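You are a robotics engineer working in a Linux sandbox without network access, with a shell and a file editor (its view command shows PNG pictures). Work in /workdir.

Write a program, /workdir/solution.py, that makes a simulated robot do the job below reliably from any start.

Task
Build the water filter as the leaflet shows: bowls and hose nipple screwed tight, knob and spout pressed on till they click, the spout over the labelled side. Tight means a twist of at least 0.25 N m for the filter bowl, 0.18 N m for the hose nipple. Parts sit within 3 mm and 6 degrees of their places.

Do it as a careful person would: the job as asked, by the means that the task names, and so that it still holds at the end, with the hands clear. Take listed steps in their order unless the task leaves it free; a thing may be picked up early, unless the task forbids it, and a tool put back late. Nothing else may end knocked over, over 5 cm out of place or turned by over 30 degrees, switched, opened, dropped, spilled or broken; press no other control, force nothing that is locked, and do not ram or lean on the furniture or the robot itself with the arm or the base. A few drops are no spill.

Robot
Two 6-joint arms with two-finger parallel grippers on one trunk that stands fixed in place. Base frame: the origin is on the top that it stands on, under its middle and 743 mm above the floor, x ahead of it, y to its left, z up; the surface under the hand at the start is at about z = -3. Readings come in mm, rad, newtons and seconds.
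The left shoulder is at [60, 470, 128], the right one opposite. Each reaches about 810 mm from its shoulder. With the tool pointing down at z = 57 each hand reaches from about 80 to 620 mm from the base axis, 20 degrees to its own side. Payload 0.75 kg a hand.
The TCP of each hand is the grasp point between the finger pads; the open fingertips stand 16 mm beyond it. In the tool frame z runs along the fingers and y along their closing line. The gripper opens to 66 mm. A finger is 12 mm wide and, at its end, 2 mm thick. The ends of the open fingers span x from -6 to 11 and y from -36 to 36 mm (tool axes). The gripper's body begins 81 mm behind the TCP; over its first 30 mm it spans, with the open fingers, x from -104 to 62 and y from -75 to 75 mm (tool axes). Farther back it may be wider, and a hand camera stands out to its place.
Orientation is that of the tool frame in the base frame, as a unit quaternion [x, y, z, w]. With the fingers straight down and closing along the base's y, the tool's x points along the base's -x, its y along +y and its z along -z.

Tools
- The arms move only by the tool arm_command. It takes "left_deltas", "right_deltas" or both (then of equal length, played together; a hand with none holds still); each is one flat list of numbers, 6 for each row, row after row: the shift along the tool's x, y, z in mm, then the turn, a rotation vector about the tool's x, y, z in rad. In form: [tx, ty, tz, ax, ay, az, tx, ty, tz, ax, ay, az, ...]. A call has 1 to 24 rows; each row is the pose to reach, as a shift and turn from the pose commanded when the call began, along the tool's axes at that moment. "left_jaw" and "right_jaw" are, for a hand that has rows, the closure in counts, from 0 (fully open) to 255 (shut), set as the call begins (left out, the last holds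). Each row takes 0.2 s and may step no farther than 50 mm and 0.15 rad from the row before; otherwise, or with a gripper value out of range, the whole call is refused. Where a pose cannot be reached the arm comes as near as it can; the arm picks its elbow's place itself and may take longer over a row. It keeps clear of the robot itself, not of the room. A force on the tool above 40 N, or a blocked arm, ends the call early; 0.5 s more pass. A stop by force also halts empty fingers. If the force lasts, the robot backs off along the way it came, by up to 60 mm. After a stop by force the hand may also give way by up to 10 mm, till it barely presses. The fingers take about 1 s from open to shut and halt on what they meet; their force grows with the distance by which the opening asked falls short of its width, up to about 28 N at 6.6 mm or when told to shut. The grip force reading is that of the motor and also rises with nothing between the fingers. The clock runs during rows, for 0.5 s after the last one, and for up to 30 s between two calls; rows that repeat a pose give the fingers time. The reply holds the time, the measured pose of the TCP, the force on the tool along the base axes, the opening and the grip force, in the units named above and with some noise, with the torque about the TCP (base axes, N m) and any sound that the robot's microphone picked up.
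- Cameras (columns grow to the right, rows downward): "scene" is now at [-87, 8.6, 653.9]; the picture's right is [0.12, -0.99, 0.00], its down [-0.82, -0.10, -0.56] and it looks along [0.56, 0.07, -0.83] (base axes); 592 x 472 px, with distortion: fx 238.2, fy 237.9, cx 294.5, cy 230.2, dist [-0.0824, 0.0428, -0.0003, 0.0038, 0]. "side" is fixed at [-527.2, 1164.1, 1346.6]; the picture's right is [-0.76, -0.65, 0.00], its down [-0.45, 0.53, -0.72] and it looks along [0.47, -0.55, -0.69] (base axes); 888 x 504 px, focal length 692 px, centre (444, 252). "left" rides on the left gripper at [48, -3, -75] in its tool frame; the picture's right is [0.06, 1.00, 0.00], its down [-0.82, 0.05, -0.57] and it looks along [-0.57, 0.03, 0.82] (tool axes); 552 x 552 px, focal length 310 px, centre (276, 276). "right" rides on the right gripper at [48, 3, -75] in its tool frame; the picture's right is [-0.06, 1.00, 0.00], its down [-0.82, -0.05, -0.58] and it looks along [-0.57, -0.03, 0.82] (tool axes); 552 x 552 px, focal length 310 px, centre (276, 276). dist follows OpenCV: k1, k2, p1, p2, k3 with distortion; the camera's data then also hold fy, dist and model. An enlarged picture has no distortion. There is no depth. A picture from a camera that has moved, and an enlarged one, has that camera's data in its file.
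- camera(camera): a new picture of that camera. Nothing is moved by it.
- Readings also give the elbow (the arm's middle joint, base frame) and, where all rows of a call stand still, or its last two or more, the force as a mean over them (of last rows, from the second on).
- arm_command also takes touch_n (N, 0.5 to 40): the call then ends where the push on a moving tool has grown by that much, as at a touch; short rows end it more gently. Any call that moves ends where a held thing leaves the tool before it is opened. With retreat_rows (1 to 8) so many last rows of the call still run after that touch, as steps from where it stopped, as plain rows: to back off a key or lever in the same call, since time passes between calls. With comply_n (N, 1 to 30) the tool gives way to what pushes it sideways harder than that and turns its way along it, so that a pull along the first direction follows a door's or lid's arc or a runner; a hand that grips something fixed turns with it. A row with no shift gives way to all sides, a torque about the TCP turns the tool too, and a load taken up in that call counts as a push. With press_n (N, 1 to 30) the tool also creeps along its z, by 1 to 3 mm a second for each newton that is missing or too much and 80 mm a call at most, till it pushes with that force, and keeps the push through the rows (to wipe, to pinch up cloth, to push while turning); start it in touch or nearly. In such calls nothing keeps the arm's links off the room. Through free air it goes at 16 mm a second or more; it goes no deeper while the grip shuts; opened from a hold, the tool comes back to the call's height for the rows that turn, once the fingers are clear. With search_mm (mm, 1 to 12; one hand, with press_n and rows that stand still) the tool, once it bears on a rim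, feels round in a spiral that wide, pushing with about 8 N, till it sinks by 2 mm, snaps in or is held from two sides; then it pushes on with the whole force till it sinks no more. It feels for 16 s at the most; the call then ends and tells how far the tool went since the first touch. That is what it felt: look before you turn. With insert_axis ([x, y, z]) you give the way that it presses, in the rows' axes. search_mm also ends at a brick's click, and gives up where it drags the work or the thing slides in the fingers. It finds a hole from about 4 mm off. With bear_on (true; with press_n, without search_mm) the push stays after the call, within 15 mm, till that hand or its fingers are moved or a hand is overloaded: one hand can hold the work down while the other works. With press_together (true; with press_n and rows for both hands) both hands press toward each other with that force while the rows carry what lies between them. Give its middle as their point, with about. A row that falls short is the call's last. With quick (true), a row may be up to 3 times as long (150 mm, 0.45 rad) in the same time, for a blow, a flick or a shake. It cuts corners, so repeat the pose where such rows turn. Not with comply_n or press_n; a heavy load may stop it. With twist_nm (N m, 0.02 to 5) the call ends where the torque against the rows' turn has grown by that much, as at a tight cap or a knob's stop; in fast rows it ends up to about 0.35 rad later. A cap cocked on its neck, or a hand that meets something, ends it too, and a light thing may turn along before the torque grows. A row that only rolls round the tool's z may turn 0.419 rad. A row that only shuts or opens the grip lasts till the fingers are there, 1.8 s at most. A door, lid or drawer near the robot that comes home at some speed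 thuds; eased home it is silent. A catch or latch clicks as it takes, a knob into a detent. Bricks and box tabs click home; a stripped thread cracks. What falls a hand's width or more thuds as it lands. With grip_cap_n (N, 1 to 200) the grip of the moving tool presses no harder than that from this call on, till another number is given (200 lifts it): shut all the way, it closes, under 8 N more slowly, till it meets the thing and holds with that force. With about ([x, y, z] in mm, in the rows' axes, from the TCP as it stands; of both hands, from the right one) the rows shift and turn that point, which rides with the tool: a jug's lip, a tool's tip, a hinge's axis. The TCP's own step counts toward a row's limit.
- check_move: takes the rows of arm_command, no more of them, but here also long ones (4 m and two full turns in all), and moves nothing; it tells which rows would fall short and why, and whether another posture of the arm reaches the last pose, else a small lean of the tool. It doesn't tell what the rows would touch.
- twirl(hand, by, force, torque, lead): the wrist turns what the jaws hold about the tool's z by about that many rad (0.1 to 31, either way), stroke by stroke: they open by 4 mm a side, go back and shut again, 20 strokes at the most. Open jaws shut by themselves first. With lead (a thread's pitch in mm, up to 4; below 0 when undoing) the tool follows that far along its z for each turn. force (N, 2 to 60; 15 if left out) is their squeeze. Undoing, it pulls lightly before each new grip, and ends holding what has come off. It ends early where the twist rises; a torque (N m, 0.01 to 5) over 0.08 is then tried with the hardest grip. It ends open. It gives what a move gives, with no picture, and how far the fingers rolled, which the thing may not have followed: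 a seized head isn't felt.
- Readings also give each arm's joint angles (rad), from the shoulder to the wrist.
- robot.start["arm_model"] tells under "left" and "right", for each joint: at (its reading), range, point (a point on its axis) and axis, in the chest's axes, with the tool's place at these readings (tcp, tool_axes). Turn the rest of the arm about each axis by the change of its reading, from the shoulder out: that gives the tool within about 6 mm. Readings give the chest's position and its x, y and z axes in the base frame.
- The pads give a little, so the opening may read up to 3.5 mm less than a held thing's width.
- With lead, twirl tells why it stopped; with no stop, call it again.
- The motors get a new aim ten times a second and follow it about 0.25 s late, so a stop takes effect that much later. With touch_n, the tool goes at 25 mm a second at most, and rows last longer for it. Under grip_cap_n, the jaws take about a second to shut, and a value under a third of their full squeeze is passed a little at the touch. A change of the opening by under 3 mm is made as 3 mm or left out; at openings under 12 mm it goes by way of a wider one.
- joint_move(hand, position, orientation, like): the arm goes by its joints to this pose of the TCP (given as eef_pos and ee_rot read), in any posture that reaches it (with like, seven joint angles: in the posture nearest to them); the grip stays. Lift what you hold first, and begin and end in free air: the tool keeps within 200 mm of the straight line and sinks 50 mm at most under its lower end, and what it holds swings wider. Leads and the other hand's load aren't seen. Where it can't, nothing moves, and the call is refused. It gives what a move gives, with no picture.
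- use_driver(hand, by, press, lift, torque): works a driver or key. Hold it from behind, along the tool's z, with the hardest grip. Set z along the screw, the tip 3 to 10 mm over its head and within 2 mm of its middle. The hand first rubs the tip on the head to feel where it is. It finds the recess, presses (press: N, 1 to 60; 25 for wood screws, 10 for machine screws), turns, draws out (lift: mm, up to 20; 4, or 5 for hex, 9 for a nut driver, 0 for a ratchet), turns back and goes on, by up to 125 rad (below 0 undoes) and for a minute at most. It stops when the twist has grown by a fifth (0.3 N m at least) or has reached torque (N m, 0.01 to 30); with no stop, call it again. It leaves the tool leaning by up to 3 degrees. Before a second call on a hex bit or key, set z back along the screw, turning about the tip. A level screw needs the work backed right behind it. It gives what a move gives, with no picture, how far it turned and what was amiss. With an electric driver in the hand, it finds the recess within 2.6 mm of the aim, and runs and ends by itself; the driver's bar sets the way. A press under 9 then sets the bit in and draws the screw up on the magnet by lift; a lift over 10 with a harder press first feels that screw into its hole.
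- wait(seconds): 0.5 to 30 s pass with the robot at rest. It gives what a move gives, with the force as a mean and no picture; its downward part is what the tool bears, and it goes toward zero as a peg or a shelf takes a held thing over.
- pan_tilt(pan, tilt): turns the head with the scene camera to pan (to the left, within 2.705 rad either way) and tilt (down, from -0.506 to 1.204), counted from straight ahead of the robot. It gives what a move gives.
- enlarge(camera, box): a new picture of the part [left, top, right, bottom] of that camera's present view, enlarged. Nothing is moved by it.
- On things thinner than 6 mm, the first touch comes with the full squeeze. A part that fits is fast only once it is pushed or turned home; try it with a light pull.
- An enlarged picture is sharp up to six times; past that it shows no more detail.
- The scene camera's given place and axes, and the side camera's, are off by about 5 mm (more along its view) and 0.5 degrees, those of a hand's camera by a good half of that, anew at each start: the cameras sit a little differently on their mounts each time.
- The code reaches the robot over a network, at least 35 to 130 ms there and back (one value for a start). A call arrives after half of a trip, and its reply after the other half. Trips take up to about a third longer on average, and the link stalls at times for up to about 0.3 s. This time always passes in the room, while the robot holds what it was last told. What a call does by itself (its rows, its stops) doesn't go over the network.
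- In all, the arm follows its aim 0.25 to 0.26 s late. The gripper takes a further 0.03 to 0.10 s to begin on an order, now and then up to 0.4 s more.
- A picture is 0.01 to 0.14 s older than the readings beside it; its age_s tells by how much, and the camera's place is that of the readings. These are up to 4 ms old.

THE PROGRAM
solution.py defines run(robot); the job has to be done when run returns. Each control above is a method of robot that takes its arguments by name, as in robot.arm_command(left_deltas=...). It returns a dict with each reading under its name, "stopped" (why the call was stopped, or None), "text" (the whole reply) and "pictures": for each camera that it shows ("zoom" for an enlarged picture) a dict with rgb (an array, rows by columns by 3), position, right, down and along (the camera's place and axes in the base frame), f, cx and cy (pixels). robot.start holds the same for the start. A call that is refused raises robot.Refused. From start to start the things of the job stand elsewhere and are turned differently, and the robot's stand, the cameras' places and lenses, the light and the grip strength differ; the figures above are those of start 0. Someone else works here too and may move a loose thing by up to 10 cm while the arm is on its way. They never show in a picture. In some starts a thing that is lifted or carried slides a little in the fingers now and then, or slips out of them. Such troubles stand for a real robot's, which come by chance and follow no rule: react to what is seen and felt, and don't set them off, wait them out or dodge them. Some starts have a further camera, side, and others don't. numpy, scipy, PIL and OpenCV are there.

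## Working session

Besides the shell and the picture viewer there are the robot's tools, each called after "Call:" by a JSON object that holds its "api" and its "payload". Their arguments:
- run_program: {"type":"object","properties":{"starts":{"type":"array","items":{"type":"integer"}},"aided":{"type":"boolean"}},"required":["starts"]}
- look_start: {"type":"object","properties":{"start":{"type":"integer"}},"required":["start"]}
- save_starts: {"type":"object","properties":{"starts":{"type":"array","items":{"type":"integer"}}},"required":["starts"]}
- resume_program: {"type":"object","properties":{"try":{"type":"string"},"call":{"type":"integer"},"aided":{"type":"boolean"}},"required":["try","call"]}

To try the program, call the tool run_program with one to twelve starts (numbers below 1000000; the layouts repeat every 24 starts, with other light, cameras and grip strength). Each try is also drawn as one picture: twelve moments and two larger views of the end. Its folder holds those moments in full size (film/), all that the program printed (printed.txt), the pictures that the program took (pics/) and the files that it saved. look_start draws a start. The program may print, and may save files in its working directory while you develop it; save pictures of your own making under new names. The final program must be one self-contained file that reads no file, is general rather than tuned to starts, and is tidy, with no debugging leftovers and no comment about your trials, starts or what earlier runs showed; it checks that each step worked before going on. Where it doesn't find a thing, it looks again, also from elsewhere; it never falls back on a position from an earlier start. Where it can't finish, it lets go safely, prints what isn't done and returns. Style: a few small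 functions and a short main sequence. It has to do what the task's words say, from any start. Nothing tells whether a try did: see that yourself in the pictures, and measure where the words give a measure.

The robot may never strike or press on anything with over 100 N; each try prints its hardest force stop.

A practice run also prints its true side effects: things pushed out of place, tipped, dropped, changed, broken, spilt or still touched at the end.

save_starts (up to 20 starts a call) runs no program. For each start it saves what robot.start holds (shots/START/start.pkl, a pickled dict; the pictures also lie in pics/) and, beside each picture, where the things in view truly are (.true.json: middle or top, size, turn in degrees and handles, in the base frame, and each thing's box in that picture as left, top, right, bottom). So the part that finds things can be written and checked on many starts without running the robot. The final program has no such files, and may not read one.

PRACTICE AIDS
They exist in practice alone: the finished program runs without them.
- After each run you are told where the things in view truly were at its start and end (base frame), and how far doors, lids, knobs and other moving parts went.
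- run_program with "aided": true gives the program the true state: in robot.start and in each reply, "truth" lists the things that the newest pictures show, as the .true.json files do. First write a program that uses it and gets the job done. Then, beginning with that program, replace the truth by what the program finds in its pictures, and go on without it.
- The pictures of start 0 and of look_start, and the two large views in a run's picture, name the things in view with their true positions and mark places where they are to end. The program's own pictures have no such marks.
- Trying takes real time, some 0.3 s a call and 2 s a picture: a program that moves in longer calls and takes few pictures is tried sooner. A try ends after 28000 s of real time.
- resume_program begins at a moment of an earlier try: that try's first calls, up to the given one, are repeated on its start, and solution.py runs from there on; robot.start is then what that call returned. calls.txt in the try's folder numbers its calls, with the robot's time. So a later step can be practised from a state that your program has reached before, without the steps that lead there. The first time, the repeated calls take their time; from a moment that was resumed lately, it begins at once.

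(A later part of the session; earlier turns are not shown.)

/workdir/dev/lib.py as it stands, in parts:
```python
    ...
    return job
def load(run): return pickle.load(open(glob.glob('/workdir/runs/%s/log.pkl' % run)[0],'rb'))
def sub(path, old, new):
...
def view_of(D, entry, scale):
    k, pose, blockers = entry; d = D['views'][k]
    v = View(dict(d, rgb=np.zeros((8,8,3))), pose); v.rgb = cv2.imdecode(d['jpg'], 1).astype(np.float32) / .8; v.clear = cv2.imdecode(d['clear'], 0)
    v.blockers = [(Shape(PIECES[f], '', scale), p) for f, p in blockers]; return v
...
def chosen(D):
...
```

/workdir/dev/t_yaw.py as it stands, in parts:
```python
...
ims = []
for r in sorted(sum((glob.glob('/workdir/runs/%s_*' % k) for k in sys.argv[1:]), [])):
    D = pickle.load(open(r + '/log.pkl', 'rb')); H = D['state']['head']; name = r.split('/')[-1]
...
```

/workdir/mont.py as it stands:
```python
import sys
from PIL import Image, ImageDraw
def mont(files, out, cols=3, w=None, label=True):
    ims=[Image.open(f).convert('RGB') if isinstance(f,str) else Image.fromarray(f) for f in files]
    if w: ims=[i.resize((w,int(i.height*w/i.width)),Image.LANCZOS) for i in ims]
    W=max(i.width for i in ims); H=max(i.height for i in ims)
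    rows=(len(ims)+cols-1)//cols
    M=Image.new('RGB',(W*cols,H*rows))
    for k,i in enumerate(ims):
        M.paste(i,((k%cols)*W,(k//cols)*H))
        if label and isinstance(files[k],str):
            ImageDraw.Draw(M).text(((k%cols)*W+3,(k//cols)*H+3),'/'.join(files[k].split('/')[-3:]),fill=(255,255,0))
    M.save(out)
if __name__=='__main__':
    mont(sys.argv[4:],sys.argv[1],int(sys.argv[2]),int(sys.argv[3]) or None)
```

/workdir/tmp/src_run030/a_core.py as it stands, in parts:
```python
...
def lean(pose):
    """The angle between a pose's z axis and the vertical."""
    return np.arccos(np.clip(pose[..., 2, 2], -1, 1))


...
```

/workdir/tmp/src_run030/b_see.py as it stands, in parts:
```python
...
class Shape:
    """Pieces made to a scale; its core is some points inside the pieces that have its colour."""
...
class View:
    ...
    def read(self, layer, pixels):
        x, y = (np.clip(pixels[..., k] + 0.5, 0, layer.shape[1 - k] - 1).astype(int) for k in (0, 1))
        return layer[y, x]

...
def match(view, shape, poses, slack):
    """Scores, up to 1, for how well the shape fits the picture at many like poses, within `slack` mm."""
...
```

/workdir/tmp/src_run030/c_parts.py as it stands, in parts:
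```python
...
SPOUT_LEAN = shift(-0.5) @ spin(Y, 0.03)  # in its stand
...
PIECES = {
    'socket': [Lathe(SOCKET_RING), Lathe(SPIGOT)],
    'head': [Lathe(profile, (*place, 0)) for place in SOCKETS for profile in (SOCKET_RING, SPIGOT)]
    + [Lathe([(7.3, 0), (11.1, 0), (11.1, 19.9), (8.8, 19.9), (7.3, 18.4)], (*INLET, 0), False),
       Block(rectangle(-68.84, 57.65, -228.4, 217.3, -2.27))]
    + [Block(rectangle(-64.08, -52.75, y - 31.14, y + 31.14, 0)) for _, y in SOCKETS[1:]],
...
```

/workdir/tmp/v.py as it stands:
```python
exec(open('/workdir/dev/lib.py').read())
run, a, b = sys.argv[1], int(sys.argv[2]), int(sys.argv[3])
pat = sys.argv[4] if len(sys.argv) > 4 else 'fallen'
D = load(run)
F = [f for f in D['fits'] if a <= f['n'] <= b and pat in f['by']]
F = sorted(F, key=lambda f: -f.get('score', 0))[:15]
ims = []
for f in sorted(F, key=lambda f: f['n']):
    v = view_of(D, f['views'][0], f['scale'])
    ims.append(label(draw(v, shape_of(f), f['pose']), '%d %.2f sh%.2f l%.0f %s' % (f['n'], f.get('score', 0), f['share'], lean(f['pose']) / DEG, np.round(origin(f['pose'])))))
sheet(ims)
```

Call:
{"api": "run_program", "payload": {"starts": [147,129,42,38,158,145,163,23], "aided": true}}

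```text
start 147: the program ran to its end; ended at 222 s after 131 calls; force stops 0; side effects: none; picture: runs/032_start147/film.png
truly, at the start (base frame, mm): rubber seal middle [196.0, 560.0, 18.0], turned -76.0 degrees; sediment cartridge middle [423.0, 387.0, 51.0], turned -93.0 degrees; end plug middle [103.0, -75.0, 12.0], turned -71.0 degrees; rubber seal middle [213.0, 492.0, 18.0], turned -76.0 degrees; carbon cartridge middle [415.0, 459.0, 51.0], turned -85.0 degrees; end plug middle [203.0, -160.0, 12.0], turned -102.0 degrees; rubber seal middle [230.0, 423.0, 18.0], turned -76.0 degrees; clay cartridge middle [398.0, 150.0, 51.0], turned -119.0 degrees; end plug middle [291.0, -197.0, 12.0], turned -97.0 degrees; inlet sieve middle [295.0, 365.0, 13.0], turned -88.0 degrees; filter bowl middle [400.0, -20.0, 72.0], turned -87.0 degrees; filter bowl middle [432.0, -125.0, 72.0], turned -97.0 degrees; filter bowl middle [447.0, -216.0, 72.0], turned -103.0 degrees; hose nipple middle [322.0, 449.0, 22.0], turned -62.0 degrees; filter tap knob middle [208.0, -226.0, 10.0], turned -65.0 degrees; filter spout middle [381.0, -302.0, 106.0], turned -127.0 degrees
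truly, at the end (base frame, mm): rubber seal middle [196.0, 560.0, 18.0], turned -76.0 degrees; sediment cartridge middle [423.0, 387.0, 51.0], turned -93.0 degrees; end plug middle [103.0, -75.0, 12.0], turned -71.0 degrees; rubber seal middle [213.0, 492.0, 18.0], turned -76.0 degrees; carbon cartridge middle [415.0, 459.0, 51.0], turned -85.0 degrees; end plug middle [203.0, -160.0, 12.0], turned -102.0 degrees; rubber seal middle [230.0, 423.0, 18.0], turned -76.0 degrees; clay cartridge middle [398.0, 150.0, 51.0], turned -119.0 degrees; end plug middle [291.0, -197.0, 12.0], turned -97.0 degrees; inlet sieve middle [295.0, 365.0, 13.0], turned -88.0 degrees; filter bowl middle [400.0, -20.0, 72.0], turned -87.0 degrees; filter bowl middle [432.0, -125.0, 72.0], turned -97.0 degrees; filter bowl middle [447.0, -216.0, 72.0], turned -103.0 degrees; hose nipple middle [322.0, 449.0, 22.0], turned -62.0 degrees; filter tap knob middle [208.0, -226.0, 10.0], turned -65.0 degrees; filter spout middle [210.0, -76.0, 125.0], turned -94.0 degrees
The filter is built.
real 381 s, cpu 83, 216 MB

start 129: the program ran to its end; ended at 278 s after 157 calls; force stops 0; side effects: none; picture: runs/032_start129/film.png
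truly, at the start (base frame, mm): rubber seal middle [192.0, 372.0, 12.0], turned -111.0 degrees; sediment cartridge middle [417.0, 161.0, 43.0], turned -84.0 degrees; end plug middle [140.0, -262.0, 6.0], turned -118.0 degrees; rubber seal middle [167.0, 308.0, 12.0], turned -111.0 degrees; carbon cartridge middle [360.0, 293.0, 43.0], turned -80.0 degrees; end plug middle [199.0, -242.0, 6.0], turned -90.0 degrees; rubber seal middle [143.0, 243.0, 12.0], turned -111.0 degrees; clay cartridge middle [416.0, 67.0, 43.0], turned -79.0 degrees; end plug middle [382.0, -284.0, 6.0], turned -108.0 degrees; inlet sieve middle [337.0, 183.0, 7.0], turned -98.0 degrees; filter bowl middle [404.0, -142.0, 62.0], turned -100.0 degrees; filter bowl middle [460.0, -254.0, 62.0], turned -84.0 degrees; filter bowl middle [484.0, -333.0, 62.0], turned -93.0 degrees; hose nipple middle [289.0, 333.0, 16.0], turned -78.0 degrees; filter tap knob middle [131.0, -368.0, 5.0], turned -83.0 degrees; filter spout middle [448.0, -445.0, 94.0], turned -101.0 degrees
truly, at the end (base frame, mm): rubber seal middle [192.0, 372.0, 12.0], turned -111.0 degrees; sediment cartridge middle [417.0, 161.0, 43.0], turned -84.0 degrees; end plug middle [140.0, -262.0, 6.0], turned -118.0 degrees; rubber seal middle [167.0, 308.0, 12.0], turned -111.0 degrees; carbon cartridge middle [360.0, 293.0, 43.0], turned -80.0 degrees; end plug middle [199.0, -242.0, 6.0], turned -90.0 degrees; rubber seal middle [143.0, 243.0, 12.0], turned -111.0 degrees; clay cartridge middle [416.0, 67.0, 43.0], turned -79.0 degrees; end plug middle [382.0, -284.0, 6.0], turned -108.0 degrees; inlet sieve middle [337.0, 183.0, 7.0], turned -98.0 degrees; filter bowl middle [404.0, -142.0, 62.0], turned -100.0 degrees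; filter bowl middle [460.0, -254.0, 62.0], turned -84.0 degrees; filter bowl middle [484.0, -333.0, 62.0], turned -93.0 degrees; hose nipple middle [289.0, 333.0, 16.0], turned -78.0 degrees; filter tap knob middle [131.0, -368.0, 5.0], turned -83.0 degrees; filter spout middle [236.0, -223.0, 113.0], turned -84.0 degrees
Setback: the right arm finds no clear way.
The filter is built.
real 450 s, cpu 112, 214 MB

start 42: the program ran to its end; ended at 770 s after 246 calls; force stops 1, the hardest at 55 N; side effects: none; picture: runs/032_start42/film.png
truly, at the start (base frame, mm): rubber seal middle [142.0, 238.0, 11.0], turned -99.0 degrees; sediment cartridge middle [370.0, 156.0, 43.0], turned -107.0 degrees; end plug middle [163.0, -299.0, 5.0], turned -120.0 degrees; rubber seal middle [130.0, 163.0, 11.0], turned -99.0 degrees; carbon cartridge middle [375.0, 291.0, 43.0], turned -116.0 degrees; end plug middle [393.0, -315.0, 5.0], turned -80.0 degrees; rubber seal middle [119.0, 88.0, 11.0], turned -99.0 degrees; clay cartridge middle [415.0, 54.0, 43.0], turned -65.0 degrees; end plug middle [340.0, -338.0, 5.0], turned -80.0 degrees; inlet sieve middle [249.0, 180.0, 6.0], turned -80.0 degrees; filter bowl middle [396.0, -127.0, 63.0], turned -65.0 degrees; filter bowl middle [410.0, -219.0, 63.0], turned -80.0 degrees; filter bowl middle [486.0, -305.0, 63.0], turned -71.0 degrees; hose nipple middle [242.0, 261.0, 15.0], turned -72.0 degrees; filter tap knob middle [176.0, -362.0, 4.0], turned -87.0 degrees; filter spout middle [319.0, -481.0, 96.0], turned -117.0 degrees
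truly, at the end (base frame, mm): rubber seal middle [142.0, 238.0, 11.0], turned -99.0 degrees; sediment cartridge middle [370.0, 156.0, 43.0], turned -107.0 degrees; end plug middle [163.0, -299.0, 5.0], turned -120.0 degrees; rubber seal middle [130.0, 163.0, 11.0], turned -99.0 degrees; carbon cartridge middle [375.0, 291.0, 43.0], turned -116.0 degrees; end plug middle [393.0, -315.0, 5.0], turned -80.0 degrees; rubber seal middle [119.0, 88.0, 11.0], turned -99.0 degrees; clay cartridge middle [415.0, 54.0, 43.0], turned -65.0 degrees; end plug middle [340.0, -338.0, 5.0], turned -80.0 degrees; inlet sieve middle [249.0, 180.0, 6.0], turned -80.0 degrees; filter bowl middle [396.0, -127.0, 63.0], turned -65.0 degrees; filter bowl middle [410.0, -219.0, 63.0], turned -80.0 degrees; filter bowl middle [486.0, -305.0, 63.0], turned -71.0 degrees; hose nipple middle [242.0, 261.0, 15.0], turned -72.0 degrees; filter tap knob middle [176.0, -362.0, 4.0], turned -87.0 degrees; filter spout middle [218.0, -253.0, 115.0], turned -87.0 degrees
Setback: the spout is not where it was.
Setback: the spout is not where it was.
Setback: the right arm was stopped: stopped in row 11 (right hand): the force on the tool passed its limit at 55 N (the readings are from after the stop); the commanded pose is now the measured one.
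Setback: the spout is not where it was.
Setback: the spout is not where it was.
Not fitted: spout
real 1263 s, cpu 714, 224 MB

start 38: the program ran to its end; ended at 227 s after 138 calls; force stops 0; side effects: none; picture: runs/032_start38/film.png
truly, at the start (base frame, mm): rubber seal middle [196.0, 450.0, 9.0], turned -94.0 degrees; sediment cartridge middle [471.0, 229.0, 43.0], turned -89.0 degrees; end plug middle [203.0, -277.0, 4.0], turned -89.0 degrees; rubber seal middle [191.0, 376.0, 9.0], turned -94.0 degrees; carbon cartridge middle [404.0, 377.0, 43.0], turned -101.0 degrees; end plug middle [441.0, -124.0, 4.0], turned -82.0 degrees; rubber seal middle [186.0, 303.0, 9.0], turned -94.0 degrees; clay cartridge middle [405.0, 175.0, 43.0], turned -65.0 degrees; end plug middle [400.0, -299.0, 4.0], turned -73.0 degrees; inlet sieve middle [284.0, 302.0, 5.0], turned -115.0 degrees; filter bowl middle [442.0, -39.0, 64.0], turned -75.0 degrees; filter bowl middle [459.0, -197.0, 64.0], turned -97.0 degrees; filter bowl middle [528.0, -299.0, 64.0], turned -120.0 degrees; hose nipple middle [473.0, 288.0, 14.0], turned -58.0 degrees; filter tap knob middle [285.0, -379.0, 3.0], turned -75.0 degrees; filter spout middle [412.0, -407.0, 99.0], turned -95.0 degrees
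truly, at the end (base frame, mm): rubber seal middle [196.0, 450.0, 9.0], turned -94.0 degrees; sediment cartridge middle [471.0, 229.0, 43.0], turned -89.0 degrees; end plug middle [203.0, -277.0, 4.0], turned -89.0 degrees; rubber seal middle [191.0, 376.0, 9.0], turned -94.0 degrees; carbon cartridge middle [404.0, 377.0, 43.0], turned -101.0 degrees; end plug middle [441.0, -124.0, 4.0], turned -82.0 degrees; rubber seal middle [186.0, 303.0, 9.0], turned -94.0 degrees; clay cartridge middle [405.0, 175.0, 43.0], turned -65.0 degrees; end plug middle [400.0, -299.0, 4.0], turned -73.0 degrees; inlet sieve middle [284.0, 302.0, 5.0], turned -115.0 degrees; filter bowl middle [442.0, -39.0, 64.0], turned -75.0 degrees; filter bowl middle [459.0, -197.0, 64.0], turned -97.0 degrees; filter bowl middle [528.0, -299.0, 64.0], turned -120.0 degrees; hose nipple middle [473.0, 288.0, 14.0], turned -58.0 degrees; filter tap knob middle [285.0, -379.0, 3.0], turned -75.0 degrees; filter spout middle [245.0, -187.0, 119.0], turned -90.0 degrees
The filter is built.
real 376 s, cpu 75, 218 MB

start 158: the program ran to its end; ended at 230 s after 132 calls; force stops 0; side effects: none; picture: runs/032_start158/film.png
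truly, at the start (base frame, mm): rubber seal middle [196.0, 450.0, 9.0], turned -94.0 degrees; sediment cartridge middle [471.0, 229.0, 43.0], turned -89.0 degrees; end plug middle [203.0, -277.0, 4.0], turned -89.0 degrees; rubber seal middle [191.0, 376.0, 9.0], turned -94.0 degrees; carbon cartridge middle [404.0, 377.0, 43.0], turned -101.0 degrees; end plug middle [441.0, -124.0, 4.0], turned -82.0 degrees; rubber seal middle [186.0, 303.0, 9.0], turned -94.0 degrees; clay cartridge middle [405.0, 175.0, 43.0], turned -65.0 degrees; end plug middle [400.0, -299.0, 4.0], turned -73.0 degrees; inlet sieve middle [284.0, 302.0, 5.0], turned -115.0 degrees; filter bowl middle [442.0, -38.0, 64.0], turned -75.0 degrees; filter bowl middle [459.0, -197.0, 64.0], turned -97.0 degrees; filter bowl middle [528.0, -299.0, 64.0], turned -120.0 degrees; hose nipple middle [473.0, 288.0, 14.0], turned -58.0 degrees; filter tap knob middle [285.0, -379.0, 3.0], turned -75.0 degrees; filter spout middle [412.0, -407.0, 99.0], turned -95.0 degrees
truly, at the end (base frame, mm): rubber seal middle [196.0, 450.0, 9.0], turned -94.0 degrees; sediment cartridge middle [471.0, 229.0, 43.0], turned -89.0 degrees; end plug middle [203.0, -277.0, 4.0], turned -89.0 degrees; rubber seal middle [191.0, 376.0, 9.0], turned -94.0 degrees; carbon cartridge middle [404.0, 377.0, 43.0], turned -101.0 degrees; end plug middle [441.0, -124.0, 4.0], turned -82.0 degrees; rubber seal middle [186.0, 303.0, 9.0], turned -94.0 degrees; clay cartridge middle [405.0, 175.0, 43.0], turned -65.0 degrees; end plug middle [400.0, -299.0, 4.0], turned -73.0 degrees; inlet sieve middle [284.0, 302.0, 5.0], turned -115.0 degrees; filter bowl middle [442.0, -38.0, 64.0], turned -75.0 degrees; filter bowl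 middle [459.0, -197.0, 64.0], turned -97.0 degrees; filter bowl middle [528.0, -299.0, 64.0], turned -120.0 degrees; hose nipple middle [473.0, 288.0, 14.0], turned -58.0 degrees; filter tap knob middle [285.0, -379.0, 3.0], turned -75.0 degrees; filter spout middle [245.0, -188.0, 119.0], turned -89.0 degrees
The filter is built.
real 360 s, cpu 73, 215 MB

start 145: the program ran to its end; ended at 234 s after 137 calls; force stops 0; side effects: none; picture: runs/032_start145/film.png
truly, at the start (base frame, mm): rubber seal middle [204.0, 449.0, 16.0], turned -101.0 degrees; sediment cartridge middle [445.0, 196.0, 50.0], turned -84.0 degrees; end plug middle [158.0, -170.0, 12.0], turned -129.0 degrees; rubber seal middle [190.0, 378.0, 16.0], turned -101.0 degrees; carbon cartridge middle [434.0, 345.0, 50.0], turned -87.0 degrees; end plug middle [171.0, -258.0, 12.0], turned -122.0 degrees; rubber seal middle [176.0, 307.0, 16.0], turned -101.0 degrees; clay cartridge middle [437.0, 90.0, 50.0], turned -63.0 degrees; end plug middle [332.0, -246.0, 12.0], turned -93.0 degrees; inlet sieve middle [339.0, 311.0, 13.0], turned -97.0 degrees; filter bowl middle [411.0, -118.0, 70.0], turned -98.0 degrees; filter bowl middle [531.0, -155.0, 70.0], turned -95.0 degrees; filter bowl middle [416.0, -238.0, 70.0], turned -122.0 degrees; hose nipple middle [461.0, 280.0, 21.0], turned -61.0 degrees; filter tap knob middle [298.0, -308.0, 10.0], turned -69.0 degrees; filter spout middle [378.0, -430.0, 104.0], turned -102.0 degrees
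truly, at the end (base frame, mm): rubber seal middle [204.0, 449.0, 16.0], turned -101.0 degrees; sediment cartridge middle [445.0, 196.0, 50.0], turned -84.0 degrees; end plug middle [158.0, -170.0, 12.0], turned -129.0 degrees; rubber seal middle [190.0, 378.0, 16.0], turned -101.0 degrees; carbon cartridge middle [434.0, 345.0, 50.0], turned -87.0 degrees; end plug middle [171.0, -258.0, 12.0], turned -122.0 degrees; rubber seal middle [176.0, 307.0, 16.0], turned -101.0 degrees; clay cartridge middle [437.0, 90.0, 50.0], turned -63.0 degrees; end plug middle [332.0, -246.0, 12.0], turned -93.0 degrees; inlet sieve middle [339.0, 311.0, 13.0], turned -97.0 degrees; filter bowl middle [411.0, -118.0, 70.0], turned -98.0 degrees; filter bowl middle [531.0, -155.0, 70.0], turned -95.0 degrees; filter bowl middle [416.0, -238.0, 70.0], turned -122.0 degrees; hose nipple middle [461.0, 280.0, 21.0], turned -61.0 degrees; filter tap knob middle [298.0, -308.0, 10.0], turned -69.0 degrees; filter spout middle [218.0, -168.0, 123.0], turned -92.0 degrees
The filter is built.
real 380 s, cpu 77, 219 MB

start 163: the program ran to its end; ended at 221 s after 130 calls; force stops 0; side effects: none; picture: runs/032_start163/film.png
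truly, at the start (base frame, mm): rubber seal middle [263.0, 449.0, 15.0], turned -121.0 degrees; sediment cartridge middle [423.0, 186.0, 49.0], turned -128.0 degrees; end plug middle [165.0, -144.0, 9.0], turned -105.0 degrees; rubber seal middle [223.0, 382.0, 15.0], turned -121.0 degrees; carbon cartridge middle [506.0, 315.0, 49.0], turned -107.0 degrees; end plug middle [176.0, -264.0, 9.0], turned -113.0 degrees; rubber seal middle [183.0, 316.0, 15.0], turned -121.0 degrees; clay cartridge middle [484.0, 49.0, 49.0], turned -120.0 degrees; end plug middle [251.0, -315.0, 9.0], turned -117.0 degrees; inlet sieve middle [378.0, 122.0, 11.0], turned -122.0 degrees; filter bowl middle [423.0, -62.0, 70.0], turned -116.0 degrees; filter bowl middle [426.0, -229.0, 70.0], turned -100.0 degrees; filter bowl middle [391.0, -324.0, 70.0], turned -94.0 degrees; hose nipple middle [378.0, 340.0, 19.0], turned -90.0 degrees; filter tap knob middle [117.0, -269.0, 8.0], turned -82.0 degrees; filter spout middle [321.0, -404.0, 105.0], turned -122.0 degrees
truly, at the end (base frame, mm): rubber seal middle [263.0, 449.0, 15.0], turned -121.0 degrees; sediment cartridge middle [423.0, 186.0, 49.0], turned -128.0 degrees; end plug middle [165.0, -144.0, 9.0], turned -105.0 degrees; rubber seal middle [223.0, 382.0, 15.0], turned -121.0 degrees; carbon cartridge middle [506.0, 315.0, 49.0], turned -107.0 degrees; end plug middle [176.0, -264.0, 9.0], turned -113.0 degrees; rubber seal middle [183.0, 316.0, 15.0], turned -121.0 degrees; clay cartridge middle [484.0, 49.0, 49.0], turned -120.0 degrees; end plug middle [251.0, -315.0, 9.0], turned -117.0 degrees; inlet sieve middle [378.0, 122.0, 11.0], turned -122.0 degrees; filter bowl middle [423.0, -62.0, 70.0], turned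 -116.0 degrees; filter bowl middle [426.0, -229.0, 70.0], turned -100.0 degrees; filter bowl middle [391.0, -324.0, 70.0], turned -94.0 degrees; hose nipple middle [378.0, 340.0, 19.0], turned -90.0 degrees; filter tap knob middle [117.0, -269.0, 8.0], turned -82.0 degrees; filter spout middle [199.0, -187.0, 124.0], turned -93.0 degrees
The filter is built.
real 374 s, cpu 76, 215 MB

start 23: the program ran to its end; ended at 229 s after 132 calls; force stops 0; side effects: none; picture: runs/032_start23/film.png
truly, at the start (base frame, mm): rubber seal middle [269.0, 522.0, 16.0], turned -105.0 degrees; sediment cartridge middle [441.0, 322.0, 47.0], turned -89.0 degrees; end plug middle [120.0, -91.0, 9.0], turned -66.0 degrees; rubber seal middle [249.0, 446.0, 16.0], turned -105.0 degrees; carbon cartridge middle [373.0, 440.0, 47.0], turned -96.0 degrees; end plug middle [220.0, -196.0, 9.0], turned -88.0 degrees; rubber seal middle [228.0, 369.0, 16.0], turned -105.0 degrees; clay cartridge middle [436.0, 156.0, 47.0], turned -88.0 degrees; end plug middle [374.0, -214.0, 9.0], turned -95.0 degrees; inlet sieve middle [440.0, 264.0, 10.0], turned -121.0 degrees; filter bowl middle [413.0, -79.0, 66.0], turned -86.0 degrees; filter bowl middle [504.0, -140.0, 66.0], turned -111.0 degrees; filter bowl middle [471.0, -261.0, 66.0], turned -120.0 degrees; hose nipple middle [352.0, 385.0, 19.0], turned -72.0 degrees; filter tap knob middle [168.0, -214.0, 8.0], turned -103.0 degrees; filter spout middle [272.0, -353.0, 99.0], turned -87.0 degrees
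truly, at the end (base frame, mm): rubber seal middle [269.0, 522.0, 16.0], turned -105.0 degrees; sediment cartridge middle [441.0, 322.0, 47.0], turned -89.0 degrees; end plug middle [120.0, -91.0, 9.0], turned -66.0 degrees; rubber seal middle [249.0, 446.0, 16.0], turned -105.0 degrees; carbon cartridge middle [373.0, 440.0, 47.0], turned -96.0 degrees; end plug middle [220.0, -196.0, 9.0], turned -88.0 degrees; rubber seal middle [228.0, 369.0, 16.0], turned -105.0 degrees; clay cartridge middle [436.0, 156.0, 47.0], turned -88.0 degrees; end plug middle [374.0, -214.0, 9.0], turned -95.0 degrees; inlet sieve middle [440.0, 264.0, 10.0], turned -121.0 degrees; filter bowl middle [413.0, -79.0, 66.0], turned -86.0 degrees; filter bowl middle [504.0, -140.0, 66.0], turned -111.0 degrees; filter bowl middle [471.0, -261.0, 66.0], turned -120.0 degrees; hose nipple middle [352.0, 385.0, 19.0], turned -72.0 degrees; filter tap knob middle [168.0, -214.0, 8.0], turned -103.0 degrees; filter spout middle [232.0, -107.0, 118.0], turned -95.0 degrees
The filter is built.
real 383 s, cpu 77, 216 MB
```

```bash
cd /workdir && for r in runs/032_*; do r=$(basename $r); echo $r $(./lg $r 'X ' 100 | cut -d' ' -f4-); done; ./lg 032_start42 . 190 | grep -v 'STOCK 1 ' | head -70; ./lg 032_start129 TROUBLE
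```

```text
032_start129 before [-84.0] head 6.9 before [-84.0] head 6.8 twist -0.17 6.555913361233506 after [-84.0] head 6.8 seen -0.6
032_start145 before [-92.0] head -0.9 twist -0.15 16.327890249508663 after [-92.0] head -0.9 seen -0.2
032_start147 before [-94.0] head -3.2 twist -0.2 12.833160171991931 after [-94.0] head -3.2 seen 0.0
032_start158 before [-89.0] head 2.0 twist -0.14 21.540891346460107 after [-89.0] head 2.0 seen -1.1
032_start163 before [-93.0] head -3.5 twist -0.26 16.55807959879406 after [-93.0] head -3.5 seen -0.0
032_start23 before [-95.0] head -5.0 twist -0.16 11.022703842524301 after [-95.0] head -5.0 seen 1.0
032_start38 before [-90.0] head 1.6 twist -0.31 5.921148537234985 after [-90.0] head 1.6 seen -0.2
032_start42 before [-87.0] head 2.8
[23 10s] leaflet [502.8 -45.2 -4. ] (np.float64(140.70972286525446), np.float64(196.44539231188125)) 0.7857418633001132
[67 125s] STOCK 8 []
[68 125s] leaflet [505.4 -45. -4.4] (np.float64(142.2561508871302), np.float64(198.6043664982662)) 0.7896425972012041
[68 125s] === STEP 0 spout
[68 125s] take spout right [349.4 -496.5 14.5] lean 2 cost 2.3 tilt 0.75
[72 157s] see check_place spout r score 0.32 0.53 moved [-1.9 2.2 1.6] tilt [-1.9 1.4] head [55.6 -449.2 -17.6] gap 40.0
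[75 159s] see check_place spout r score 0.48 0.48 moved [-0.1 0.2 0.3] tilt [-1.7 1.3] head [55.5 -449. -17.2] gap 34.9
[76 161s] settle grasp 1 [-0.7 0. -0.1]
[78 164s] settle close_on 1 [-0.5 0.4 1. ]
[81 165s] see check_place spout r score 0.40 0.40 moved [-0.2 -0.3 -0. ] tilt [-2. 1.6] head [55.2 -449.4 -17.2] gap 8.3
[85 171s] see put spout r score 0.19 0.25 0.25 0.24 0.21 0.26 0.17 0.17 0.15 moved [-0.1 -0.4 -0.1] tilt [0. 0.8] head [-37.7 -188.3 33.4] gap 8.3
[86 171s] head line_up score 0.86 [-0.12 0.04 -0.06]
[88 176s] settle line_up 1 [-0.2 -0.2 -1.2]
[94 182s] lowered [1.1 -0.6 0.4] F [1.1, -1.7, 3.1]
[95 183s] push 6 [-0.1 -0. -2.5] F [-0.2, -0.9, 2.0]
[96 184s] push 10 [-0.1 -0.1 -2.7] F [-0.8, -1.3, 3.9]
[97 184s] push 14 [0.1 -0.1 -2.8] F [-0.6, -0.4, 8.3]
[98 185s] push 18 [0.3 -0.2 -2.9] F [-0.3, 0.1, 11.3]
[99 186s] push 22 [0.9 -0.3 -2.9] F [0.1, 0.5, 15.4]
[100 187s] NEWS ['push', 'press_home', 'press_spout', 'fasten'] None ['heard: snap']
[100 187s] push 26 [1.1 -1.1 -4.1] F [0.1, 1.2, 17.6]
[105 192s] head inspect score 0.86 [-0.13 0.04 -0.07]
[107 192s] see inspect spout r score 0.35 0.42 moved [1.4 -1.1 -1.5] tilt [-0.3 0.7] head [-35.9 -189.4 0.9] gap 40.3
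[107 192s] X before [-87.0] head 2.8
[107 192s] take spout right [248.4 -253. 33.6] lean 1 cost 2.3 tilt 0.75
[110 196s] see check_place spout r score 0.28 0.25 moved [0.3 0.1 -0.1] tilt [-0.5 0.7] head [-35.6 -189.3 0.8] gap 40.3
[113 198s] see check_place spout r score 0.24 0.24 moved [0.3 -0.6 -0.3] tilt [-0.6 0.8] head [-35.3 -190. 0.5] gap 35.3
[113 198s] settle grasp 0 [0.7 0.3 1.1]
[117 204s] settle close_on 3 [-0.4 -0.8 -0.1]
[120 205s] see check_place spout r score 0.16 0.15 moved [0. 0. 0.] tilt [-0.6 0.8] head [-35.3 -190. 0.5] gap 8.3
[120 205s] TROUBLE the spout is not where it was ['check_place', 'grasp', 'press_spout', 'fasten', 'fit', 'persist']
[124 214s] head fit score 0.88 [-0.13 0.02 -0.04]
[132 214s] STOCK 8 [('spout', 'LOST')]
[146 298s] take spout right [344.1 -493. 14.5] lean 2 cost 2.4 tilt 0.75
[149 306s] see check_place spout r score 0.00 0.01 moved [0. 0. 0.] tilt [-1.5 1.4] head [52.4 -447.6 -19.3] gap 40.0
[149 306s] TROUBLE the spout is not where it was ['check_place', 'grasp', 'move', 'bring', 'fit', 'persist']
[153 314s] head fit score 0.87 [-0.13 0.02 -0.04]
[161 314s] STOCK 8 [('seal', array([114.9, 88.6, 11.5]), 0), ('spout', 'LOST')]
[170 395s] take plug right [162.7 -298.7 -4.4] lean 0 cost 0.3 tilt 0.00
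[172 432s] NEWS ['follow', 'travel', 'go', 'approach'] stopped in row 11 (right hand): the force on the tool passed its limit at 55 N (the readings are from after the stop);
[172 432s] TROUBLE the right arm was stopped: stopped in row 11 (right hand): the force on the tool passed its limit at 55 N (the readings are from after the stop);
[173 433s] NEWS ['grip', 'clear_hands', 'fit', 'persist'] None ['stops so far: 1, the hardest at 55 N']
[174 434s] NEWS ['follow', 'travel', 'go', 'park'] None ['stops so far: 1, the hardest at 55 N']
[175 436s] NEWS ['follow', 'travel', 'go', 'park'] None ['stops so far: 1, the hardest at 55 N']
[176 436s] head fit score 0.88 [-0.98 1.91 -0.72]
[184 436s] STOCK 8 [('seal', array([125.6, 163.8, 11.5]), 0), ('seal', array([114.9, 88.6, 11.5]), 0), ('spout', 'LOST')]
[185 472s] NEWS ['follow', 'travel', 'go', 'turn_to'] None ['stops so far: 1, the hardest at 55 N']
[187 488s] NEWS ['follow', 'travel', 'go', 'park'] None ['stops so far: 1, the hardest at 55 N']
[188 488s] NEWS ['follow', 'travel', 'go', 'turn_to'] None ['stops so far: 1, the hardest at 55 N']
[189 492s] NEWS ['follow', 'travel', 'go', 'turn_to'] None ['stops so far: 1, the hardest at 55 N']
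[191 502s] NEWS ['follow', 'travel', 'go', 'turn_to'] None ['stops so far: 1, the hardest at 55 N']
[193 507s] NEWS ['follow', 'travel', 'go', 'turn_to'] None ['stops so far: 1, the hardest at 55 N']
[195 511s] NEWS ['follow', 'travel', 'go', 'park'] None ['stops so far: 1, the hardest at 55 N']
[196 514s] NEWS ['follow', 'travel', 'go', 'turn_to'] None ['stops so far: 1, the hardest at 55 N']
[198 524s] NEWS ['follow', 'travel', 'go', 'turn_to'] None ['stops so far: 1, the hardest at 55 N']
[199 524s] take spout right [343.8 -491.5 14.5] lean 2 cost 3.2 tilt 0.75
[200 538s] NEWS ['follow', 'travel', 'go', 'approach'] None ['stops so far: 1, the hardest at 55 N']
[202 538s] see check_place spout r score 0.00 0.04 moved [0. 0. 0.] tilt [1.2 1.5] head [58.4 -447.4 -19.3] gap 40.0
[202 538s] TROUBLE the spout is not where it was ['check_place', 'grasp', 'move', 'bring', 'fit', 'persist']
[203 540s] NEWS ['grip', 'clear_hands', 'fit', 'persist'] None ['stops so far: 1, the hardest at 55 N']
[204 545s] NEWS ['follow', 'travel', 'go', 'park'] None ['stops so far: 1, the hardest at 55 N']
[205 545s] head fit score 0.88 [-0.95 1.81 -0.72]
[213 545s] STOCK 8 [('spout', 'LOST')]
[214 579s] NEWS ['follow', 'travel', 'go', 'turn_to'] None ['stops so far: 1, the hardest at 55 N']
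[216 590s] NEWS ['follow', 'travel', 'go', 'park'] None ['stops so far: 1, the hardest at 55 N']
[217 593s] NEWS ['follow', 'travel', 'go', 'turn_to'] None ['stops so far: 1, the hardest at 55 N']
[219 610s] NEWS ['follow', 'travel', 'go', 'turn_to'] None ['stops so far: 1, the hardest at 55 N']
[221 624s] NEWS ['follow', 'travel', 'go', 'turn_to'] None ['stops so far: 1, the hardest at 55 N']
[223 630s] NEWS ['follow', 'travel', 'go', 'park'] None ['stops so far: 1, the hardest at 55 N']
[224 633s] NEWS ['follow', 'travel', 'go', 'turn_to'] None ['stops so far: 1, the hardest at 55 N']
[104 192s] TROUBLE the right arm finds no clear way ['route', 'go', 'approach', 'grasp', 'press_spout', 'fasten']
```

```bash
cd /workdir
cat > tmp/d.py <<'E'
exec(open('/workdir/dev/lib.py').read())
from collections import defaultdict
S = defaultdict(list)
for r in sorted(sum((glob.glob('/workdir/runs/%s_*' % k) for k in sys.argv[1:]), [])):
    D = pickle.load(open(r + '/log.pkl', 'rb'))
    for f in chosen(D):
        if lean(f['pose']) < .3: S[f['form'], f['what']].append((round(float(f['score']), 2), r[-12:].replace('_start', ':').strip('/'), f['n']))
for k in sorted(S):
    v = sorted(S[k]); print(k, len(v), 'median', v[len(v) // 2][0], 'n<.1', sum(x[0] < .1 for x in v), *['%.2f(%s,%d)' % x for x in v if x[0] >= .1][:5])
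E
python tmp/d.py 025 027 028 030 032; python tmp/v.py 032_start42 0 250 in_stand
```

```text
('bowl', 'check_hold') 352 median 0.63 n<.1 0 0.15(030:158,1020) 0.43(027:22,578) 0.44(027:22,568) 0.44(030:149,872) 0.45(028:152,823)
('bowl', 'grasp') 342 median 0.63 n<.1 0 0.26(028:163,658) 0.32(027:22,663) 0.37(028:144,490) 0.38(030:144,589) 0.39(030:158,776)
('bowl', 'inspect') 314 median 0.61 n<.1 0 0.49(025:15,690) 0.49(027:129,663) 0.51(025:16,638) 0.51(025:18,648) 0.52(025:16,556)
('cartridge', 'check_hold') 117 median 0.67 n<.1 0 0.50(025:14,302) 0.51(030:157,400) 0.54(025:14,335) 0.55(027:22,365) 0.56(028:158,381)
('cartridge', 'grasp') 387 median 0.81 n<.1 0 0.36(030:157,510) 0.45(025:18,439) 0.48(025:19,382) 0.50(028:157,396) 0.53(030:144,429)
('cartridge', 'inspect') 111 median 0.77 n<.1 0 0.62(027:42,492) 0.63(030:157,416) 0.66(025:18,427) 0.66(030:146,447) 0.66(030:147,381)
('knob', 'check_hold') 38 median 0.64 n<.1 0 0.49(025:16,757) 0.53(025:15,748) 0.54(028:159,738) 0.55(027:38,859) 0.56(027:125,757)
('knob', 'grasp') 106 median 0.61 n<.1 1 0.39(027:129,781) 0.45(028:158,906) 0.47(028:145,824) 0.49(027:129,778) 0.49(027:42,941)
('knob', 'inspect') 70 median 0.63 n<.1 0 0.53(025:21,809) 0.54(025:15,765) 0.54(025:16,774) 0.54(027:23,856) 0.55(028:159,755)
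('nipple', 'check_hold') 45 median 0.38 n<.1 0 0.31(027:38,118) 0.32(027:23,123) 0.33(025:16,109) 0.33(025:17,113) 0.33(025:18,109)
('nipple', 'grasp') 116 median 0.38 n<.1 2 0.24(025:12,104) 0.27(028:154,105) 0.28(025:13,104) 0.29(027:129,102) 0.29(030:144,119)
('nipple', 'inspect') 121 median 0.45 n<.1 0 0.30(030:146,191) 0.33(028:146,192) 0.34(030:157,196) 0.35(030:144,200) 0.36(025:19,204)
('plug', 'check_hold') 116 median 0.6 n<.1 0 0.36(025:16,446) 0.37(027:125,456) 0.38(028:149,485) 0.39(028:144,431) 0.39(028:163,421)
('plug', 'grasp') 333 median 0.77 n<.1 2 0.41(030:158,556) 0.43(027:38,414) 0.47(028:158,472) 0.50(027:37,466) 0.51(030:154,611)
('plug', 'inspect') 117 median 0.74 n<.1 0 0.59(025:15,423) 0.60(027:38,438) 0.60(028:152,510) 0.63(025:21,506) 0.67(028:144,486)
('seal', 'check_hold') 121 median 0.7 n<.1 0 0.36(027:42,355) 0.43(027:42,346) 0.45(030:146,305) 0.46(028:146,332) 0.48(028:146,265)
('seal', 'grasp') 346 median 0.81 n<.1 0 0.14(030:149,252) 0.22(030:146,301) 0.30(028:146,327) 0.34(027:42,341) 0.39(025:18,290)
('seal', 'inspect') 240 median 0.85 n<.1 0 0.14(027:42,366) 0.69(025:13,362) 0.69(028:146,218) 0.70(028:162,219) 0.70(030:158,213)
('sieve', 'check_hold') 38 median 0.6 n<.1 0 0.30(027:129,79) 0.32(028:162,83) 0.34(028:145,84) 0.42(027:42,79) 0.43(025:18,82)
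('sieve', 'grasp') 114 median 0.69 n<.1 0 0.43(028:152,79) 0.52(030:163,72) 0.57(025:14,71) 0.57(027:23,83) 0.57(028:163,72)
('sieve', 'inspect') 39 median 0.7 n<.1 0 0.61(027:23,107) 0.61(027:42,95) 0.63(025:16,96) 0.65(025:14,98) 0.65(030:149,98)
('spout', 'check_hold') 48 median 0.36 n<.1 0 0.25(032:42,85) 0.27(025:17,900) 0.29(030:147,1054) 0.30(032:23,84) 0.31(025:15,802)
('spout', 'grasp') 159 median 0.42 n<.1 3 0.16(032:42,120) 0.20(032:129,147) 0.21(032:129,118) 0.21(032:129,126) 0.24(032:42,113)
('spout', 'inspect') 52 median 0.42 n<.1 0 0.21(032:129,134) 0.28(032:129,155) 0.32(032:158,130) 0.34(025:17,931) 0.35(027:129,852)
```

View /workdir/tmp/s.png

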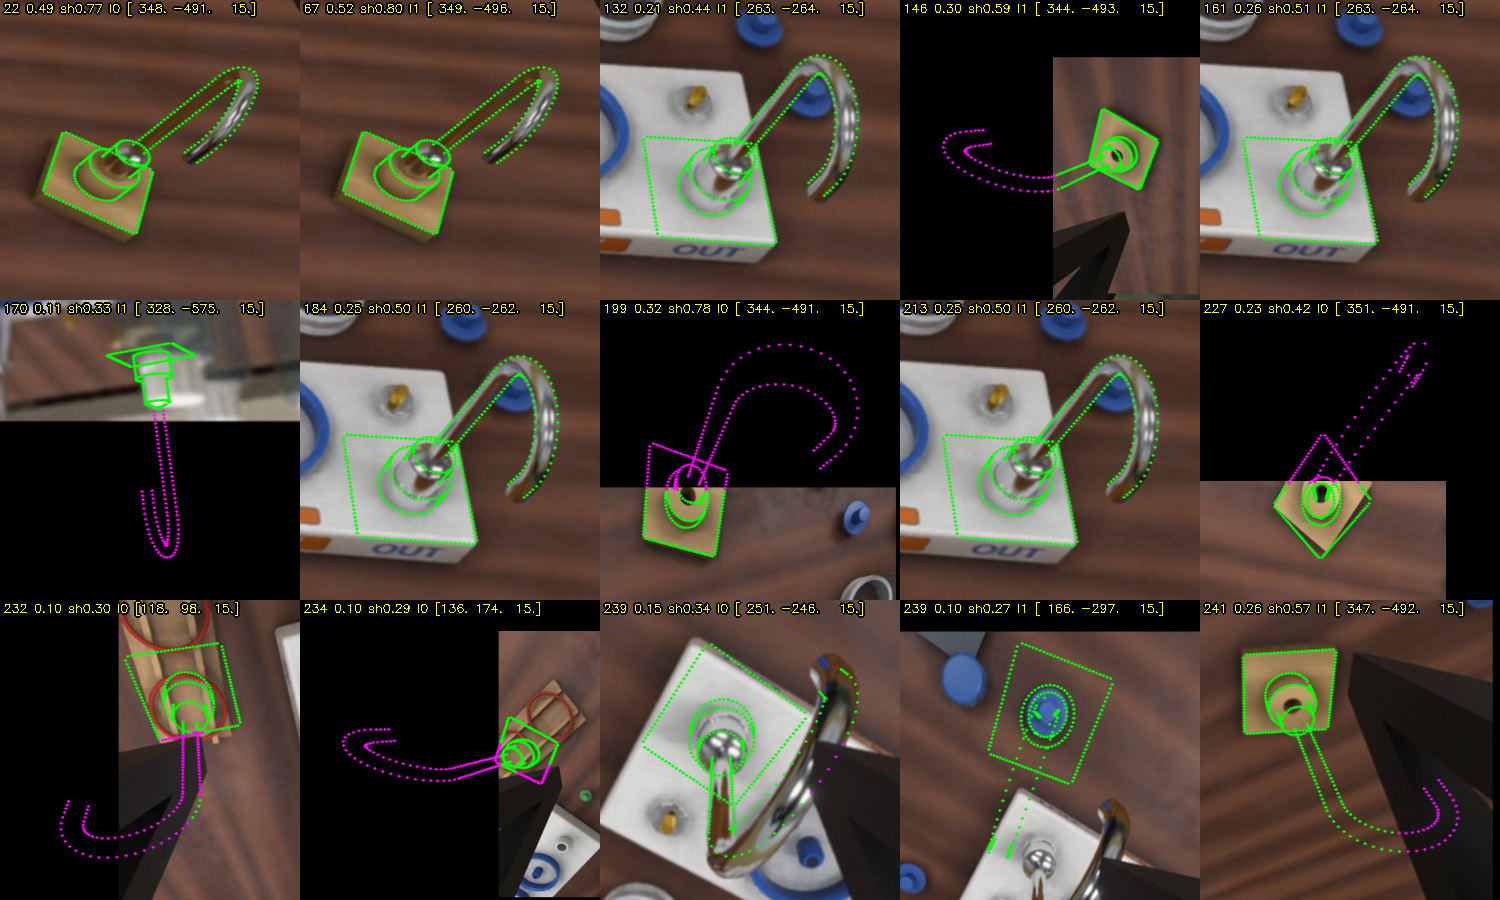

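```bash
cd /workdir && cat > tmp/d.py <<'E'
exec(open('/workdir/dev/lib.py').read())
for r in sorted(sum((glob.glob('/workdir/runs/%s' % k) for k in sys.argv[1:]), [])):
    D = pickle.load(open(r + '/log.pkl', 'rb')); out = []
    for f in D['fits']:
        if 'in_stand' in f['by'] and f['score'] > .25:
            v = view_of(D, f['views'][0], f['scale']); arc = Shape(PIECES['arc'], '', f['scale'])
            out.append('%d:%.2f/%.2f' % (f['n'], f['score'], match(v, arc, (f['pose'] @ SPOUT_LEAN)[None], 1)[0]))
    print(r[-12:], *out[:6])
E
python tmp/d.py '025_*' '027_*' '028_*' 032_start42
```

```text
/025_start12 22:0.50/0.63 66:0.53/0.64
/025_start13 22:0.45/0.75 66:0.48/0.76 291:0.48/0.75
/025_start14 22:0.56/0.69 67:0.56/0.68 468:0.59/0.69 477:0.60/0.70 486:0.58/0.69 495:0.59/0.70
/025_start15 22:0.52/0.71 68:0.51/0.78
/025_start16 22:0.52/0.75 66:0.50/0.74
/025_start17 22:0.55/0.65 67:0.51/0.61 822:0.55/0.64
/025_start18 22:0.50/0.62 66:0.49/0.61 319:0.50/0.61
/025_start19 22:0.50/0.67 68:0.49/0.68 111:0.47/0.68
/025_start20 22:0.54/0.76 67:0.56/0.74
/025_start21 22:0.57/0.74 66:0.55/0.75
027_start124 22:0.58/0.64 67:0.60/0.66
027_start125 22:0.57/0.73 66:0.55/0.73
027_start129 22:0.55/0.61 65:0.58/0.67
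/027_start22 22:0.55/0.71 67:0.55/0.71
/027_start23 22:0.52/0.78 68:0.51/0.79
/027_start37 22:0.49/0.76 66:0.48/0.74 852:0.50/0.75 968:0.46/0.68 977:0.43/0.68 986:0.43/0.68
/027_start38 22:0.58/0.73 67:0.61/0.74
/027_start42 22:0.49/0.61 66:0.50/0.61 190:0.49/0.60 384:0.51/0.61
028_start144 22:0.58/0.74 69:0.56/0.71
028_start145 22:0.57/0.76 68:0.56/0.75 340:0.54/0.76 454:0.54/0.76 745:0.55/0.75
028_start146 22:0.48/0.64 67:0.47/0.64
028_start147 22:0.55/0.75 67:0.55/0.75
028_start149 22:0.57/0.79 66:0.56/0.78
028_start152 22:0.55/0.77 67:0.55/0.77 810:0.56/0.77
028_start154 22:0.58/0.82 68:0.59/0.82
028_start157 22:0.48/0.76 68:0.46/0.72
028_start158 22:0.60/0.76 68:0.58/0.74
028_start159 22:0.51/0.76 68:0.53/0.79
028_start162 22:0.51/0.65 68:0.54/0.65 344:0.52/0.65 409:0.53/0.64 418:0.54/0.64 427:0.53/0.63
028_start163 22:0.48/0.68 67:0.49/0.70
/032_start42 22:0.49/0.61 67:0.52/0.62 146:0.30/-0.01 161:0.26/0.84 184:0.25/0.82 199:0.32/0.00
```

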